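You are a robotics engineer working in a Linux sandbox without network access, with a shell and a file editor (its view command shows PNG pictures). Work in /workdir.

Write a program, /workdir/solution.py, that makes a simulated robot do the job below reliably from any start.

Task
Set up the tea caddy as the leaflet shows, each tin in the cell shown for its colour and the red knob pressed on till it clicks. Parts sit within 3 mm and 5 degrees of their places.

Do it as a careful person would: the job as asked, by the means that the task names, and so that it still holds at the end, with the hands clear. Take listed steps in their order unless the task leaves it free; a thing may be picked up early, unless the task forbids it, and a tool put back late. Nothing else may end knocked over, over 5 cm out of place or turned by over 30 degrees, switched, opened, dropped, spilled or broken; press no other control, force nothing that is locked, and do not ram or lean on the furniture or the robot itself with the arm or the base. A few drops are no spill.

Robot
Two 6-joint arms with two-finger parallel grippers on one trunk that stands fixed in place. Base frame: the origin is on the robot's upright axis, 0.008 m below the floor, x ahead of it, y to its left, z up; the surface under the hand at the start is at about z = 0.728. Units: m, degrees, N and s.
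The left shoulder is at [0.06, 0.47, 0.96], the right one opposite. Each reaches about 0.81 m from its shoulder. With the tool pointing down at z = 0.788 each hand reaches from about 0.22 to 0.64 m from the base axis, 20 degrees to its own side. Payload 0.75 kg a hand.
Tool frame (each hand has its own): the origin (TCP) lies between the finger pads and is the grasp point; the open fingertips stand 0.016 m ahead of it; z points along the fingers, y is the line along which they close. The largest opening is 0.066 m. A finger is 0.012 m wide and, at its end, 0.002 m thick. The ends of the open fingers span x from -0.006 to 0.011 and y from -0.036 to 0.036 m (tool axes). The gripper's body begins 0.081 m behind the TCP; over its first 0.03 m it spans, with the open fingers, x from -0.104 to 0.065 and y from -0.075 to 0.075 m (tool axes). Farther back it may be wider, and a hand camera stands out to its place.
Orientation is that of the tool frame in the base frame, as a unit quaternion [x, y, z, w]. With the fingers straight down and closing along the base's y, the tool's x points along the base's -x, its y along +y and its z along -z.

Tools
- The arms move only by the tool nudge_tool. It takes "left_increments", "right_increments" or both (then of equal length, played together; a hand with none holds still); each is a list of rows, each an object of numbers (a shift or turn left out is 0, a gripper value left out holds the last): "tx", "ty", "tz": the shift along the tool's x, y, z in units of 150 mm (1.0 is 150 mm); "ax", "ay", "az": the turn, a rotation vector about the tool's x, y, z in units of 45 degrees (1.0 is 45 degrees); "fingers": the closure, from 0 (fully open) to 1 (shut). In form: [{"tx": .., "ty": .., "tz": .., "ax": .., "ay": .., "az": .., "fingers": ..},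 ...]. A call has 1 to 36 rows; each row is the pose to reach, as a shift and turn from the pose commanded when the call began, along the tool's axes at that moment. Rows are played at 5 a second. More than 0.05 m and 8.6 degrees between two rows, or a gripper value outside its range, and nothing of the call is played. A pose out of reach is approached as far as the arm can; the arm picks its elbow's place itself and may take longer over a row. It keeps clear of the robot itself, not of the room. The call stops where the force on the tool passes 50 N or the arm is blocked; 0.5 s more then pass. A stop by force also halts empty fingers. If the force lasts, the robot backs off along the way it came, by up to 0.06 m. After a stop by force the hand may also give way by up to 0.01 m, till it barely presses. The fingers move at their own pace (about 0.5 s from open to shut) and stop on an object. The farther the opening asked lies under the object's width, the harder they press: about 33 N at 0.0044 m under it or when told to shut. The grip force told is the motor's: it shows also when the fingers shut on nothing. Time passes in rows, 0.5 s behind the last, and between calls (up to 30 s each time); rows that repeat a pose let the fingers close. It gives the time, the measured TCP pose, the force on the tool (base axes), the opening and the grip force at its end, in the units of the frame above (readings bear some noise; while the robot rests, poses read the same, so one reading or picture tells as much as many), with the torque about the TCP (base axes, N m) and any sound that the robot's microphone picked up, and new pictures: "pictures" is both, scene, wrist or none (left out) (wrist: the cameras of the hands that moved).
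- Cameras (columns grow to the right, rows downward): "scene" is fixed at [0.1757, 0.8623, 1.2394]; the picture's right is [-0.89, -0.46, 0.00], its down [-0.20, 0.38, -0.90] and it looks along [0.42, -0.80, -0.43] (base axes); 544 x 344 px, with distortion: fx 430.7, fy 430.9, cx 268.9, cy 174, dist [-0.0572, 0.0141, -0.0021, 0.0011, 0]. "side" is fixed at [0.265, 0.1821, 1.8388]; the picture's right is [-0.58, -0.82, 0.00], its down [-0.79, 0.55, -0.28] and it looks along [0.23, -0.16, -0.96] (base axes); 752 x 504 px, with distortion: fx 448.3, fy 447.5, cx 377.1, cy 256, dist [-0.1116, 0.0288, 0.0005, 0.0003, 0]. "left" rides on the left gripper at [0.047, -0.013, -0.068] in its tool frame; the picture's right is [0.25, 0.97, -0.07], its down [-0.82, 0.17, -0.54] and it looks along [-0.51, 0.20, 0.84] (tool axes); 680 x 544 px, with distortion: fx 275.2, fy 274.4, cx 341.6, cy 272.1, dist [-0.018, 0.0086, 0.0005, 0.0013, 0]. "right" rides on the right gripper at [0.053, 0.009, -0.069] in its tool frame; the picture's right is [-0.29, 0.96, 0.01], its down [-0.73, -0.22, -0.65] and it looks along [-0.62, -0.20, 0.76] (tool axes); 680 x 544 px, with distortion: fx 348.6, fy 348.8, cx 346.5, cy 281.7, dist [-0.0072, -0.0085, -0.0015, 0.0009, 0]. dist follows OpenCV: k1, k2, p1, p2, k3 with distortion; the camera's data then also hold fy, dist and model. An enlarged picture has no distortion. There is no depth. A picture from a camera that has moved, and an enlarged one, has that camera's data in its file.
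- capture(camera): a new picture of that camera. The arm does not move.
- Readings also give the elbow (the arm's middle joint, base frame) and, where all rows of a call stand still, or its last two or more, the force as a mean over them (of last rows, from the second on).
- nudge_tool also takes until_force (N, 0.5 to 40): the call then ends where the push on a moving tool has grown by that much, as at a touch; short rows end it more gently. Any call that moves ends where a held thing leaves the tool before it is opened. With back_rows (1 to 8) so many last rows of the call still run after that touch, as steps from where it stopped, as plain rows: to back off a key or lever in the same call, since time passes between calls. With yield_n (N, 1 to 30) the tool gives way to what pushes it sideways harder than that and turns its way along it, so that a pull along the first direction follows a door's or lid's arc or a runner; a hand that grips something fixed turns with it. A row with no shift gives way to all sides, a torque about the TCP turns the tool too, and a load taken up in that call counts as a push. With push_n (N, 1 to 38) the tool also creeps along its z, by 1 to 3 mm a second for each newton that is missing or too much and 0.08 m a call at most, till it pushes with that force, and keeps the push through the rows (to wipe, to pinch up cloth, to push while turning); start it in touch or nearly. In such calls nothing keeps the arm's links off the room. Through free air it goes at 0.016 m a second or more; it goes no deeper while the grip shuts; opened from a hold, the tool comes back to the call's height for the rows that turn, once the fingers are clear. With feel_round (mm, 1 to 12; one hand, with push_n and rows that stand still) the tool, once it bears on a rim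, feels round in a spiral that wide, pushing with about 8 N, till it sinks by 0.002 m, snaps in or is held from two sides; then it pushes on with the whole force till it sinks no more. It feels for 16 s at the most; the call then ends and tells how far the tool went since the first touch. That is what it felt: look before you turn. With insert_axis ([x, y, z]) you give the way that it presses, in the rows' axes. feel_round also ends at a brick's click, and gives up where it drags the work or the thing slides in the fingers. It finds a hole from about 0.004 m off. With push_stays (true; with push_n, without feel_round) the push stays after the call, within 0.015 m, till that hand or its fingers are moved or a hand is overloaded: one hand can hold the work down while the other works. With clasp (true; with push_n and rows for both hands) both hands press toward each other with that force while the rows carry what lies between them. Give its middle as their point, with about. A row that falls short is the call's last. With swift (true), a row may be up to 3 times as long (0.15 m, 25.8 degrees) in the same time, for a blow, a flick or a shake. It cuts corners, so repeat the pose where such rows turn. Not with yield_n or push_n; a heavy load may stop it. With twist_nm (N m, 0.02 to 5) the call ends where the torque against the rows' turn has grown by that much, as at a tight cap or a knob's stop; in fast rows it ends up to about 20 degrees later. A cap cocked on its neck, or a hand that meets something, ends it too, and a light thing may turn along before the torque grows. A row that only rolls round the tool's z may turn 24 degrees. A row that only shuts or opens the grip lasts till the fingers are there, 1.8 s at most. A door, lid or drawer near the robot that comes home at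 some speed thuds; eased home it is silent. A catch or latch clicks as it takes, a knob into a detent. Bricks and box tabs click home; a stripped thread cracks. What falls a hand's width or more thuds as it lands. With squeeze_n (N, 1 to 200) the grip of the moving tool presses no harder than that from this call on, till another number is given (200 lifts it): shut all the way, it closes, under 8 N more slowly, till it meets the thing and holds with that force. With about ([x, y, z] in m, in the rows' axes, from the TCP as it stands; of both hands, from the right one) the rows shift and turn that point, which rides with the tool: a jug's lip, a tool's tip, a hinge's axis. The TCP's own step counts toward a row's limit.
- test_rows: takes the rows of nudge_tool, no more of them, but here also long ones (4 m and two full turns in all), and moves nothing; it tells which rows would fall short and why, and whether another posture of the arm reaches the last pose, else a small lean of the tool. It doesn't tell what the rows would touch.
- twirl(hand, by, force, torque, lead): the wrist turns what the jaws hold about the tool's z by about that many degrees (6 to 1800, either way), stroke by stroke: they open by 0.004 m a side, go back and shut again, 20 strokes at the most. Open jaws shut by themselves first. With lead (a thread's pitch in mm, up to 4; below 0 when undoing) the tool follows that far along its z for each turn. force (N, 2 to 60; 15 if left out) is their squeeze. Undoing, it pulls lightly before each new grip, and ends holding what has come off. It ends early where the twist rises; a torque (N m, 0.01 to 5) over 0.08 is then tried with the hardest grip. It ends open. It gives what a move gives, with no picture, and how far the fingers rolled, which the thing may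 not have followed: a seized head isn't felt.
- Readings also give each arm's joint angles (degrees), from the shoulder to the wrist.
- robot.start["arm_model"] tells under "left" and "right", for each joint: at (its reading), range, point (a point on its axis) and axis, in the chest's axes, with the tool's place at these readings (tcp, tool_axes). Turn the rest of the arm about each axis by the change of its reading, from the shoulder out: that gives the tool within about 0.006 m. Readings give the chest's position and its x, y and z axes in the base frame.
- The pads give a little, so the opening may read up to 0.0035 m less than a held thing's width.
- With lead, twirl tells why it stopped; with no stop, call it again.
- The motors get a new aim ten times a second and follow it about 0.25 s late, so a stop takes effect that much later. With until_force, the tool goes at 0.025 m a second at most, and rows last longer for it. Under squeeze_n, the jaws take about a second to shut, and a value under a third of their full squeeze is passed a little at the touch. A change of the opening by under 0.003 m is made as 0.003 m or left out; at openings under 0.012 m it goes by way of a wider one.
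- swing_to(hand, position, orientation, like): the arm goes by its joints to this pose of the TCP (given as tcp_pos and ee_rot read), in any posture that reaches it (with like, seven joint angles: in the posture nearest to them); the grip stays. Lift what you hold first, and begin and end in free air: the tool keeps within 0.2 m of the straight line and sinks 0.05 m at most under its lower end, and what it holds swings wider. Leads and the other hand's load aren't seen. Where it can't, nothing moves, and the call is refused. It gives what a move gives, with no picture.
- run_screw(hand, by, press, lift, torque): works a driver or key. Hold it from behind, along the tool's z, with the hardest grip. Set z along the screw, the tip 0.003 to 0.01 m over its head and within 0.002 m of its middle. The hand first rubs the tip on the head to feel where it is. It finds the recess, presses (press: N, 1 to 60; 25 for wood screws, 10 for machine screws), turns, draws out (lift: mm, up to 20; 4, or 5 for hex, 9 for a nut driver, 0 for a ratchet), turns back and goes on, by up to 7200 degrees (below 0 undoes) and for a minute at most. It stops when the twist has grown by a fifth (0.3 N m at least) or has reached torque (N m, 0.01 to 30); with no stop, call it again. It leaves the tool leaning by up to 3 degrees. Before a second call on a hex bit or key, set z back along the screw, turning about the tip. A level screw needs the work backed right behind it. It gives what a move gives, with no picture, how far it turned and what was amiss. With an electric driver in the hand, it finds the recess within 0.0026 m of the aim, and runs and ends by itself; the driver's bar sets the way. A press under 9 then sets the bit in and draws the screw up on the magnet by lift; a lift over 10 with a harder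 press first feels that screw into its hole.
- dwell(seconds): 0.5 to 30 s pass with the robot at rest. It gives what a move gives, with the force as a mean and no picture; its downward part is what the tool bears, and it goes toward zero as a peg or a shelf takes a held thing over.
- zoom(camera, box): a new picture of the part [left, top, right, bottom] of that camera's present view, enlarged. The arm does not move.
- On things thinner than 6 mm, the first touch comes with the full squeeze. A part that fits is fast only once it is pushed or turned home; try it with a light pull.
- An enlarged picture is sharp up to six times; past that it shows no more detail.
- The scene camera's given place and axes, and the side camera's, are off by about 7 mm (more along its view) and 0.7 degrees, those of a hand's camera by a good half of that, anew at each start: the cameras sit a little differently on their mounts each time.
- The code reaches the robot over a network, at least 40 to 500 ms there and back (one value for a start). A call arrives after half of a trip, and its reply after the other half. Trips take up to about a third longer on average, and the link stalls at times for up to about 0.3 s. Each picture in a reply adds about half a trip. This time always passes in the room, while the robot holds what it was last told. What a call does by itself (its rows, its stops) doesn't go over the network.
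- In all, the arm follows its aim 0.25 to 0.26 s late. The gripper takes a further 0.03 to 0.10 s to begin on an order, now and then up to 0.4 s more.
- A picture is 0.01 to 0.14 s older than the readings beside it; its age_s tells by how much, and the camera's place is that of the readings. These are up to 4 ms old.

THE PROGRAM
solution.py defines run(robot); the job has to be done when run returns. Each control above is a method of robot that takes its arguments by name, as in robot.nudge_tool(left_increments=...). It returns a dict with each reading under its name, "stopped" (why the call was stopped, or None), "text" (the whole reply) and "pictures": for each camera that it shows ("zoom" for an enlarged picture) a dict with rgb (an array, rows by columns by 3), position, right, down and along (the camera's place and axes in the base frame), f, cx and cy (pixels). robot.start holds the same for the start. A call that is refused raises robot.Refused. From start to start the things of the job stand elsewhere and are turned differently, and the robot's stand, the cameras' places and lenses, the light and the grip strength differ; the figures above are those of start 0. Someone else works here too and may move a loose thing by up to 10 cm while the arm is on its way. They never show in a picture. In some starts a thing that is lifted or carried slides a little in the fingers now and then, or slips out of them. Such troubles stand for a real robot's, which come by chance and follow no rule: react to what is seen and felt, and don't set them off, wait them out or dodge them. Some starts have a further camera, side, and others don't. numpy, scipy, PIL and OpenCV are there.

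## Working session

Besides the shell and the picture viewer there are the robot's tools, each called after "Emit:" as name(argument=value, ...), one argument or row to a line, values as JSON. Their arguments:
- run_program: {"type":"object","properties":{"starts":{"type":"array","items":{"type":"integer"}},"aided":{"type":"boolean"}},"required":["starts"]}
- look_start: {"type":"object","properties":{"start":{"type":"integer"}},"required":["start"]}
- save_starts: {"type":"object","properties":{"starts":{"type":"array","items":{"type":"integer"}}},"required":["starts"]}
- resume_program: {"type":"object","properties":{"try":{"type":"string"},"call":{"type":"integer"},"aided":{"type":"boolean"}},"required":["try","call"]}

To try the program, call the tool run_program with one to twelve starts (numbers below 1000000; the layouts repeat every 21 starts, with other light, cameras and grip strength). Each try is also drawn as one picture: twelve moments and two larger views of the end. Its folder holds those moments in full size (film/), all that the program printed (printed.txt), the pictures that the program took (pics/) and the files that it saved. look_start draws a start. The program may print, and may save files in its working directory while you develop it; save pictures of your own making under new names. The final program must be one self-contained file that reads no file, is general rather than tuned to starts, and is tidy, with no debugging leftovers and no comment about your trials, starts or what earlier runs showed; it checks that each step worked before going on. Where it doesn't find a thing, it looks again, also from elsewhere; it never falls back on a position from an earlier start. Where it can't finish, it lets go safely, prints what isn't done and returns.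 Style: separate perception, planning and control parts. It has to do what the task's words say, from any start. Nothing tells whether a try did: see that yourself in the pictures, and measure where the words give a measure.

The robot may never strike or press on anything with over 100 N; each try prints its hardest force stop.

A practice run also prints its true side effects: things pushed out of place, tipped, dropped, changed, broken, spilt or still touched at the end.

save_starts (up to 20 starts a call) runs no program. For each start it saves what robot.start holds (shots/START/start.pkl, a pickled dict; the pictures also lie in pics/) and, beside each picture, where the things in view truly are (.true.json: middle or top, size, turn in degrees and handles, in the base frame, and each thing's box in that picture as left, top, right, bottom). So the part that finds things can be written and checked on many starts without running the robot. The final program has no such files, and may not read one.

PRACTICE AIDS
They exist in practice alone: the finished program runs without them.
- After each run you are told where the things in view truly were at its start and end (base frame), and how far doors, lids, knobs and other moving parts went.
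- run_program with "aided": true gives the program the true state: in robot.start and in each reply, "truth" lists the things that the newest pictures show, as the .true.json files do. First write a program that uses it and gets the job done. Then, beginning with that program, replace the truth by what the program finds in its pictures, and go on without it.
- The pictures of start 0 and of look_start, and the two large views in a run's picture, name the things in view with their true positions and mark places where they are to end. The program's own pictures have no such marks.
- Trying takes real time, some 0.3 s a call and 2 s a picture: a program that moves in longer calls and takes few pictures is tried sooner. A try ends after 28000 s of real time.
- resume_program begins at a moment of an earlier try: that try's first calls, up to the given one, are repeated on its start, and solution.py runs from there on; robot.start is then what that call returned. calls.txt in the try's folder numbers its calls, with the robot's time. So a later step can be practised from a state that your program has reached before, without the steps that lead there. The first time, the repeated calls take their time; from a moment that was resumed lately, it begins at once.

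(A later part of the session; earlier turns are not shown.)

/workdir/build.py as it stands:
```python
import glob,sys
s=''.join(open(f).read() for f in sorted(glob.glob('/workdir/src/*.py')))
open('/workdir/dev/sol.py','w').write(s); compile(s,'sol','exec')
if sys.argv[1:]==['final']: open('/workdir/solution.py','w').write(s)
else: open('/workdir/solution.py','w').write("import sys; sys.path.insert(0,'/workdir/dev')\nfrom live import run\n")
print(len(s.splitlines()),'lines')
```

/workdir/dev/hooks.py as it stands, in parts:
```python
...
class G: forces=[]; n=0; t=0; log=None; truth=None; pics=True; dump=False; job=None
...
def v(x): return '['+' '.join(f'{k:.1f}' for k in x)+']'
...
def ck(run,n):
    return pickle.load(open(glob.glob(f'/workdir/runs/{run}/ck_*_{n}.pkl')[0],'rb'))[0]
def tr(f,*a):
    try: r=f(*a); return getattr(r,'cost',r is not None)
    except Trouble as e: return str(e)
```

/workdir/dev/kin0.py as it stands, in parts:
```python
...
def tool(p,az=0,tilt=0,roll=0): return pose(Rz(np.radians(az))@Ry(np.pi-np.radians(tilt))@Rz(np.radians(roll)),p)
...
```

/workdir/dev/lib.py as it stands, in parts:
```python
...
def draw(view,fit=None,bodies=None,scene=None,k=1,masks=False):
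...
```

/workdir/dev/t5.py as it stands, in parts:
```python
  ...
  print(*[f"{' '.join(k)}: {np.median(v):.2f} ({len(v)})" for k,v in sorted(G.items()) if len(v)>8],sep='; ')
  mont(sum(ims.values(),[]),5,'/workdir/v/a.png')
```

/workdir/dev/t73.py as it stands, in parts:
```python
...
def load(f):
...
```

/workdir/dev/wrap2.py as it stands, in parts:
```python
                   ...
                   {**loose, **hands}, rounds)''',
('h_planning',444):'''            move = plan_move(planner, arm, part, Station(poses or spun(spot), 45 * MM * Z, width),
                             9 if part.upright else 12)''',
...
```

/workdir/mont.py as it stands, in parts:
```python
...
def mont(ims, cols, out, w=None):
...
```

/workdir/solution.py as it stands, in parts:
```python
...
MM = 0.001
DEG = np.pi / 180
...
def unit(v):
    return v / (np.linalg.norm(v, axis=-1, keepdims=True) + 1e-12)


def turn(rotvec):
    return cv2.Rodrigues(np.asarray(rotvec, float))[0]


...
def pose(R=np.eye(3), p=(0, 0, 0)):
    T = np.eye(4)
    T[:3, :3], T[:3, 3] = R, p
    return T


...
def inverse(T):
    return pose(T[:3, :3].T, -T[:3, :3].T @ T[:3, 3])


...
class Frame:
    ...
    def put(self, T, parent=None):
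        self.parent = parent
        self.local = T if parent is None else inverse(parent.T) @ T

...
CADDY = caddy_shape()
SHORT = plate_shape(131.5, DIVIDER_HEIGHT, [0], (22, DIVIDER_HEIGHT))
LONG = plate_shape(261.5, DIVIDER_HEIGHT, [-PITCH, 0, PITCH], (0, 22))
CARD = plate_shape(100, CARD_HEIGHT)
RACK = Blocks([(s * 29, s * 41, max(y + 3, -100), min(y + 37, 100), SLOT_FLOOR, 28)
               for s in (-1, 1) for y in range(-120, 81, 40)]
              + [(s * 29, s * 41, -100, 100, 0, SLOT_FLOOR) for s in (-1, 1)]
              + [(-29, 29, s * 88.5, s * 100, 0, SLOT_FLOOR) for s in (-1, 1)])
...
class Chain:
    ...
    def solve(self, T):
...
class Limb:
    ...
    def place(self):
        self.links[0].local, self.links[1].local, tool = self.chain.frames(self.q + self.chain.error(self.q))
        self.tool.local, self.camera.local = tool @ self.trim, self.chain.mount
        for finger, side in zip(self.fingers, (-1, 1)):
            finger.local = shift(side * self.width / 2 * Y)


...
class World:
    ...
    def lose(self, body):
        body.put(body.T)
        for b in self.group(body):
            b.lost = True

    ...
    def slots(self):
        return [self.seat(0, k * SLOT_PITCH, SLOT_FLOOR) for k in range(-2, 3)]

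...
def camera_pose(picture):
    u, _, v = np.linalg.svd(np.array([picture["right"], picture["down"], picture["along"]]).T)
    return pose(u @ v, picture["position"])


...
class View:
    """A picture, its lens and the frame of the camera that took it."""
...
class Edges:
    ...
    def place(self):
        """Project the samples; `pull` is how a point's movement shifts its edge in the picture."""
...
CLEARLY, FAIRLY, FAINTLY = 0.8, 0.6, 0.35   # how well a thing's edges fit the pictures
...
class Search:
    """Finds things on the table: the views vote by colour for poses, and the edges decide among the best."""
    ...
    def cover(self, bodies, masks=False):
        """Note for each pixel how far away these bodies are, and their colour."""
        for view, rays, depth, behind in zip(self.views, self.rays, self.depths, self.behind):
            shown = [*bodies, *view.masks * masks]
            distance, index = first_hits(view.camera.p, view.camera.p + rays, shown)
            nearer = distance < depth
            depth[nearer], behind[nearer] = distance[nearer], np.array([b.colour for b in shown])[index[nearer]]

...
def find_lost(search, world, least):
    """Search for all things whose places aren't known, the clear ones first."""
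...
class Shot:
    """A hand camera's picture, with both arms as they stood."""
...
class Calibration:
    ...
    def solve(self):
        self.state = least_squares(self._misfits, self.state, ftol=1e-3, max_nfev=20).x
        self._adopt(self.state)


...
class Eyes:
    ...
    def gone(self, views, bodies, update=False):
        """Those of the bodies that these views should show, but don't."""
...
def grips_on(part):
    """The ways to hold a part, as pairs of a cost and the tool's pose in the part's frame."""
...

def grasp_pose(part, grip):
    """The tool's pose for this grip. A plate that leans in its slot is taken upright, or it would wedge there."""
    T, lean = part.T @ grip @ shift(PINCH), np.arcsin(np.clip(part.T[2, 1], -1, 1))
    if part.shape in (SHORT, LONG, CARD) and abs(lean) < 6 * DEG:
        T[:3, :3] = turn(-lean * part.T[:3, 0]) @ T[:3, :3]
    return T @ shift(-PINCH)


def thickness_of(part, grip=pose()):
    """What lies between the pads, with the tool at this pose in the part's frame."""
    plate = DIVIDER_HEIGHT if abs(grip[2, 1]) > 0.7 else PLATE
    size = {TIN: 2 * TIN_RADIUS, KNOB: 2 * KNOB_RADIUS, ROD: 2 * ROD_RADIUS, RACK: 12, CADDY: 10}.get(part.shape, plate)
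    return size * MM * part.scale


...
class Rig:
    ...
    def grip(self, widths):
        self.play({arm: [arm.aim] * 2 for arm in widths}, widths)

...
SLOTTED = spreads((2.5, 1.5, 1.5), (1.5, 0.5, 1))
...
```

```bash
cd /workdir && PYTHONPATH=. python3 - <<'EOF'
from dev.ed import *
cut('h_planning','def grasp_pose(part, grip):','def thickness_of','''def grasp_pose(part, grip):
    """The tool's pose for this grip. A plate in a slot is taken upright however it seems to lean, or it would wedge."""
    T, normal = part.T @ grip, part.T[:3, 1]
    lean, slotted = np.arcsin(np.clip(normal[2], -1, 1)), part.parent and part.parent.shape in (RACK, CADDY)
    if part.shape in (SHORT, LONG, CARD) and abs(lean) < (20 if slotted else 6) * DEG:
        T[:3, :3] = turn(-lean * unit(np.cross(normal, Z))) @ T[:3, :3]
    return T


''')
EOF
python3 build.py; cp bak/solution_047.py solution.py
cd dev; cat > t100.py <<'EOF'
from hooks import *
import json
P='/workdir/runs/047_start341/pics/'
def pic(n):
    d=json.load(open(P+n+'.json')); d['rgb']=cv2.imread(P+n+'.png')[...,::-1].copy(); return d
# nominal mount from the peek: reading + picture
d=json.load(open('/workdir/runs/051_start341/pics/264_left.json'))
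M0=inverse(pose(Rotation.from_quat([-0.644, 0.761, 0.076, -0.036]).as_matrix(),(0.6021, 0.4127, 0.7829)))@camera_pose(d)
def at(j,n,w):
    a=j.left; p=pic(n); a.q=a.chain.solve(camera_pose(p)@inverse(M0)); a.width=w; a.trim=pose(); a.place()
    return p
G.log=open('/tmp/l.txt','w'); G.pics=False
j=ck('048_start341',229); w=j.world
for n,s in (('252_left',1),('254_left',.4),('257_left',.4)):
    p=at(j,n,.0129); vs=[View(p,j.left.camera,j.left.fingers)]
    print(n,'hand cant %.1f'%(np.arcsin(j.left.tool.T[2,1])/DEG),tr(j.eyes.track,vs,{w.long:s*SLOTTED},(),.2),'lean %.1f'%(np.arcsin(w.long.T[2,1])/DEG), 'grasp cant %.2f'%(np.arcsin(grasp_pose(w.long,grips_on(w.long)[7][1])[2,1])/DEG))
j=ck('048_start341',304); w=j.world; j.right.q=j.right.chain.solve(pose(turn(Y*np.pi),(.33,-.33,1.06))); j.right.place()
for names in (['304_left','306_left','308_left'],['313_left','315_left','317_left']):
    j=ck('048_start341',304); w=j.world; j.right.q=j.right.chain.solve(pose(turn(Y*np.pi),(.33,-.33,1.06))); j.right.place()
    views=[Shot(at(j,n,.066),j.left,j.right).view for n in names]
    print('gone',[b.name for b in j.eyes.gone(views,[w.rack],True)]); w.lose(w.rack)
    s=Search(views,w,np.r_[w.rack.p[:2],w.table],(.17,.17)); s.cover(w.known)
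    for mode in ('both','bare'):
        w.card.put(w.card.T,w.rack) if mode=='bare' else 0
        w.lose(w.rack); s=Search(views,w,np.r_[w.rack.p[:2],w.table],(.17,.17))
        keep=sol.find_rack
        if mode=='bare': sol.find_rack=lambda *a:None; w.card.local=w.slots[4]
        find_lost(s,w,FAIRLY); sol.find_rack=keep
        print(mode,[b.name for b in w.missing],'rack',v(w.rack.p/MM),'card',v(w.card.middle/MM),v(w.card.T[:3,2]*10),w.card.parent and w.card.parent.name)
mont([draw(x,bodies=[w.rack,w.card],scene=w.known) for x in views],3,'/workdir/v/a.png',560)
EOF
python3 t100.py; cat /tmp/l.txt | cut -c1-150 | head
```

```text
3147 lines
252_left hand cant 0.2 False lean -4.1 grasp cant -0.00
254_left hand cant 0.3 False lean -3.5 grasp cant -0.00
257_left hand cant 1.0 False lean -3.6 grasp cant -0.00
gone ['rack']
both [] rack [561.2 436.3 727.9] card [631.0 367.5 790.6] [-0.3 -1.4 9.9] None
bare [] rack [561.2 436.3 727.9] card [631.0 367.5 790.6] [-0.3 -1.4 9.9] None
gone ['rack']
both [] rack [561.4 436.6 726.4] card [631.0 366.8 789.8] [-0.3 -1.4 9.9] None
bare [] rack [561.4 436.6 726.4] card [630.9 366.8 789.9] [-0.3 -1.4 9.9] None
0 0s   fit trial | long divider 78 0.80 [0.0 -2.1 -0.2 -3.9 -0.0 -0.3] | hand  [0.0 -0.9 -0.0 0.3 -0.0 -0.1]
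0 0s   fit trial | long divider 44 0.79 [0.0 -0.3 0.0 0.5 -0.0 -0.0] | hand  [0.0 -0.7 0.0 -0.0 -0.0 -0.1]
0 0s   fit trial | long divider 38 0.72 [-0.0 -0.2 -0.2 -0.0 0.0 -0.0] | hand  [0.0 -0.7 -0.4 0.0 0.0 -0.0]
```

View /workdir/v/a.png

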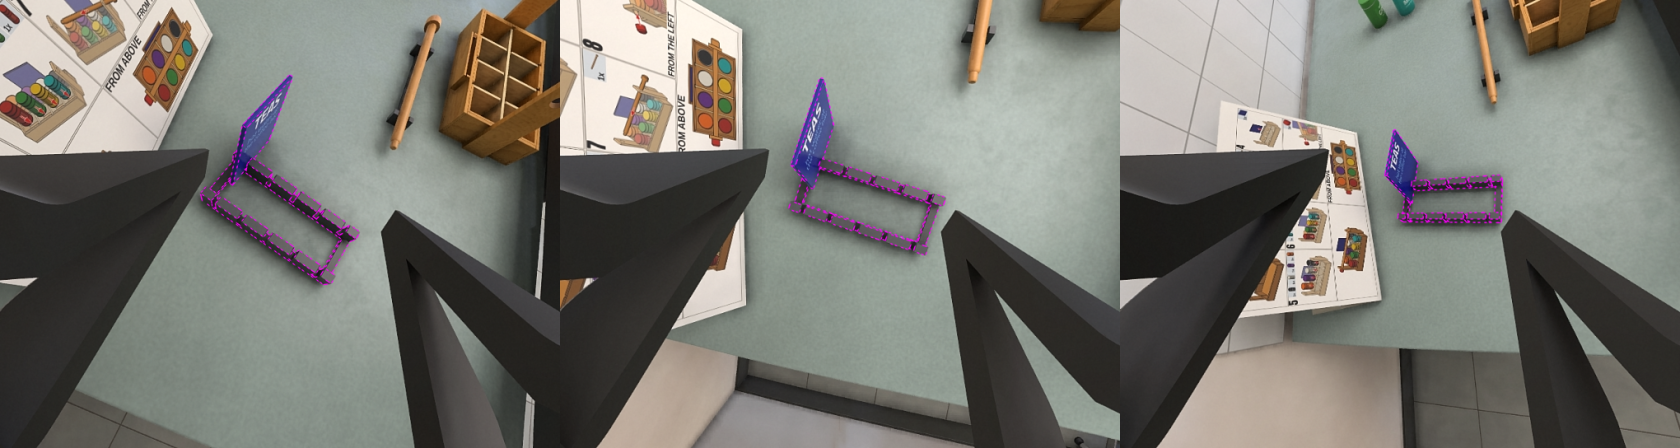

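```bash
cd /workdir && ls && cat dev/plan.json && echo && ls bak && cat dev/t100.py && diff -r src bak/17 | head -200
```

```text
__pycache__
bak
build.py
dev
mont.py
pics
runs
shots
solution.py
src
start0
surveys
v
{"341": {"steps": [1, 2, 3, 4, 5, 6, 19], "shove": [[5, 25]]}, "336": {"steps": [1, 2, 3, 4, 5, 6, 19], "shove": [[5, -28]]}, "339": {"steps": [1, 2, 3, 4, 5, 6, 19], "shove": [[5, 35]]}, "342": {"steps": [1, 2, 3, 4, 5, 6, 19], "shove": [[2, 25], [5, -18]]}, "343": {"steps": [1, 2, 3, 4, 5, 6, 19], "shove": [[3, -30], [4, 40]]}, "346": {"steps": [1, 2, 3, 4, 5, 6, 19], "shove": [[1, 30], [4, -60], [5, 22]]}, "344": {"steps": [1, 2, 3, 4, 5, 6, 19], "shove": [[4, 25], [5, -35]]}, "338": {"steps": [1, 2, 3, 4, 5, 6, 19], "shove": [[3, 38], [5, 14]]}}
1
10
11
12
13
14
15
16
17
17pre
2
3
4
5
6
7
8
9
solution_036.py
solution_047.py
from hooks import *
import json
P='/workdir/runs/047_start341/pics/'
def pic(n):
    d=json.load(open(P+n+'.json')); d['rgb']=cv2.imread(P+n+'.png')[...,::-1].copy(); return d
# nominal mount from the peek: reading + picture
d=json.load(open('/workdir/runs/051_start341/pics/264_left.json'))
M0=inverse(pose(Rotation.from_quat([-0.644, 0.761, 0.076, -0.036]).as_matrix(),(0.6021, 0.4127, 0.7829)))@camera_pose(d)
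def at(j,n,w):
    a=j.left; p=pic(n); a.q=a.chain.solve(camera_pose(p)@inverse(M0)); a.width=w; a.trim=pose(); a.place()
    return p
G.log=open('/tmp/l.txt','w'); G.pics=False
j=ck('048_start341',229); w=j.world
for n,s in (('252_left',1),('254_left',.4),('257_left',.4)):
    p=at(j,n,.0129); vs=[View(p,j.left.camera,j.left.fingers)]
    print(n,'hand cant %.1f'%(np.arcsin(j.left.tool.T[2,1])/DEG),tr(j.eyes.track,vs,{w.long:s*SLOTTED},(),.2),'lean %.1f'%(np.arcsin(w.long.T[2,1])/DEG), 'grasp cant %.2f'%(np.arcsin(grasp_pose(w.long,grips_on(w.long)[7][1])[2,1])/DEG))
j=ck('048_start341',304); w=j.world; j.right.q=j.right.chain.solve(pose(turn(Y*np.pi),(.33,-.33,1.06))); j.right.place()
for names in (['304_left','306_left','308_left'],['313_left','315_left','317_left']):
    j=ck('048_start341',304); w=j.world; j.right.q=j.right.chain.solve(pose(turn(Y*np.pi),(.33,-.33,1.06))); j.right.place()
    views=[Shot(at(j,n,.066),j.left,j.right).view for n in names]
    print('gone',[b.name for b in j.eyes.gone(views,[w.rack],True)]); w.lose(w.rack)
    s=Search(views,w,np.r_[w.rack.p[:2],w.table],(.17,.17)); s.cover(w.known)
    for mode in ('both','bare'):
        w.card.put(w.card.T,w.rack) if mode=='bare' else 0
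        w.lose(w.rack); s=Search(views,w,np.r_[w.rack.p[:2],w.table],(.17,.17))
        keep=sol.find_rack
        if mode=='bare': sol.find_rack=lambda *a:None; w.card.local=w.slots[4]
        find_lost(s,w,FAIRLY); sol.find_rack=keep
        print(mode,[b.name for b in w.missing],'rack',v(w.rack.p/MM),'card',v(w.card.middle/MM),v(w.card.T[:3,2]*10),w.card.parent and w.card.parent.name)
mont([draw(x,bodies=[w.rack,w.card],scene=w.known) for x in views],3,'/workdir/v/a.png',560)
diff -r src/f_finding.py bak/17/f_finding.py
359,368d358
< def find_bare_rack(search, rack, plates, least):
<     """Plates may have slid in their slots or left them: find the rack by itself, so that each can be sought alone."""
<     places = [plate.local for plate in plates]
<     for plate in plates:
<         plate.put(plate.T)
<     search.locate(rack, least)
<     for plate, place in zip(plates, places):
<         plate.put(rack.T @ place, rack if rack.lost else None)
< 
< 
374,378c364,365
<             plates = world.group(world.rack)[1:]
<             if body is world.rack and plates:
<                 find_rack(search, body, plates)
<                 if body.lost and level == least:
<                     find_bare_rack(search, body, plates, FAIRLY)
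---
>             if body is world.rack and len(world.group(body)) > 1:
>                 find_rack(search, body, world.group(body)[1:])
diff -r src/h_planning.py bak/17/h_planning.py
344,349c344,348
<     """The tool's pose for this grip. A plate in a slot is taken upright however it seems to lean, or it would wedge."""
<     T, normal = part.T @ grip, part.T[:3, 1]
<     lean, slotted = np.arcsin(np.clip(normal[2], -1, 1)), part.parent and part.parent.shape in (RACK, CADDY)
<     if part.shape in (SHORT, LONG, CARD) and abs(lean) < (20 if slotted else 6) * DEG:
<         T[:3, :3] = turn(-lean * unit(np.cross(normal, Z))) @ T[:3, :3]
<     return T
---
>     """The tool's pose for this grip. A plate that leans in its slot is taken upright, or it would wedge there."""
>     T, lean = part.T @ grip @ shift(PINCH), np.arcsin(np.clip(part.T[2, 1], -1, 1))
>     if part.shape in (SHORT, LONG, CARD) and abs(lean) < 6 * DEG:
>         T[:3, :3] = turn(-lean * part.T[:3, 0]) @ T[:3, :3]
>     return T @ shift(-PINCH)
```

```bash
cd /workdir && echo {} > dev/plan.json && wc -l src/*
```

```text
   127 src/a_geometry.py
   174 src/b_shapes.py
    72 src/c_parts.py
   104 src/d_kinematics.py
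    95 src/d_world.py
   245 src/e_vision.py
   439 src/f_finding.py
   102 src/g_calibration.py
   131 src/g_tracking.py
   595 src/h_planning.py
   215 src/i_control.py
   309 src/j_skills.py
   539 src/k_job.py
  3147 total
```

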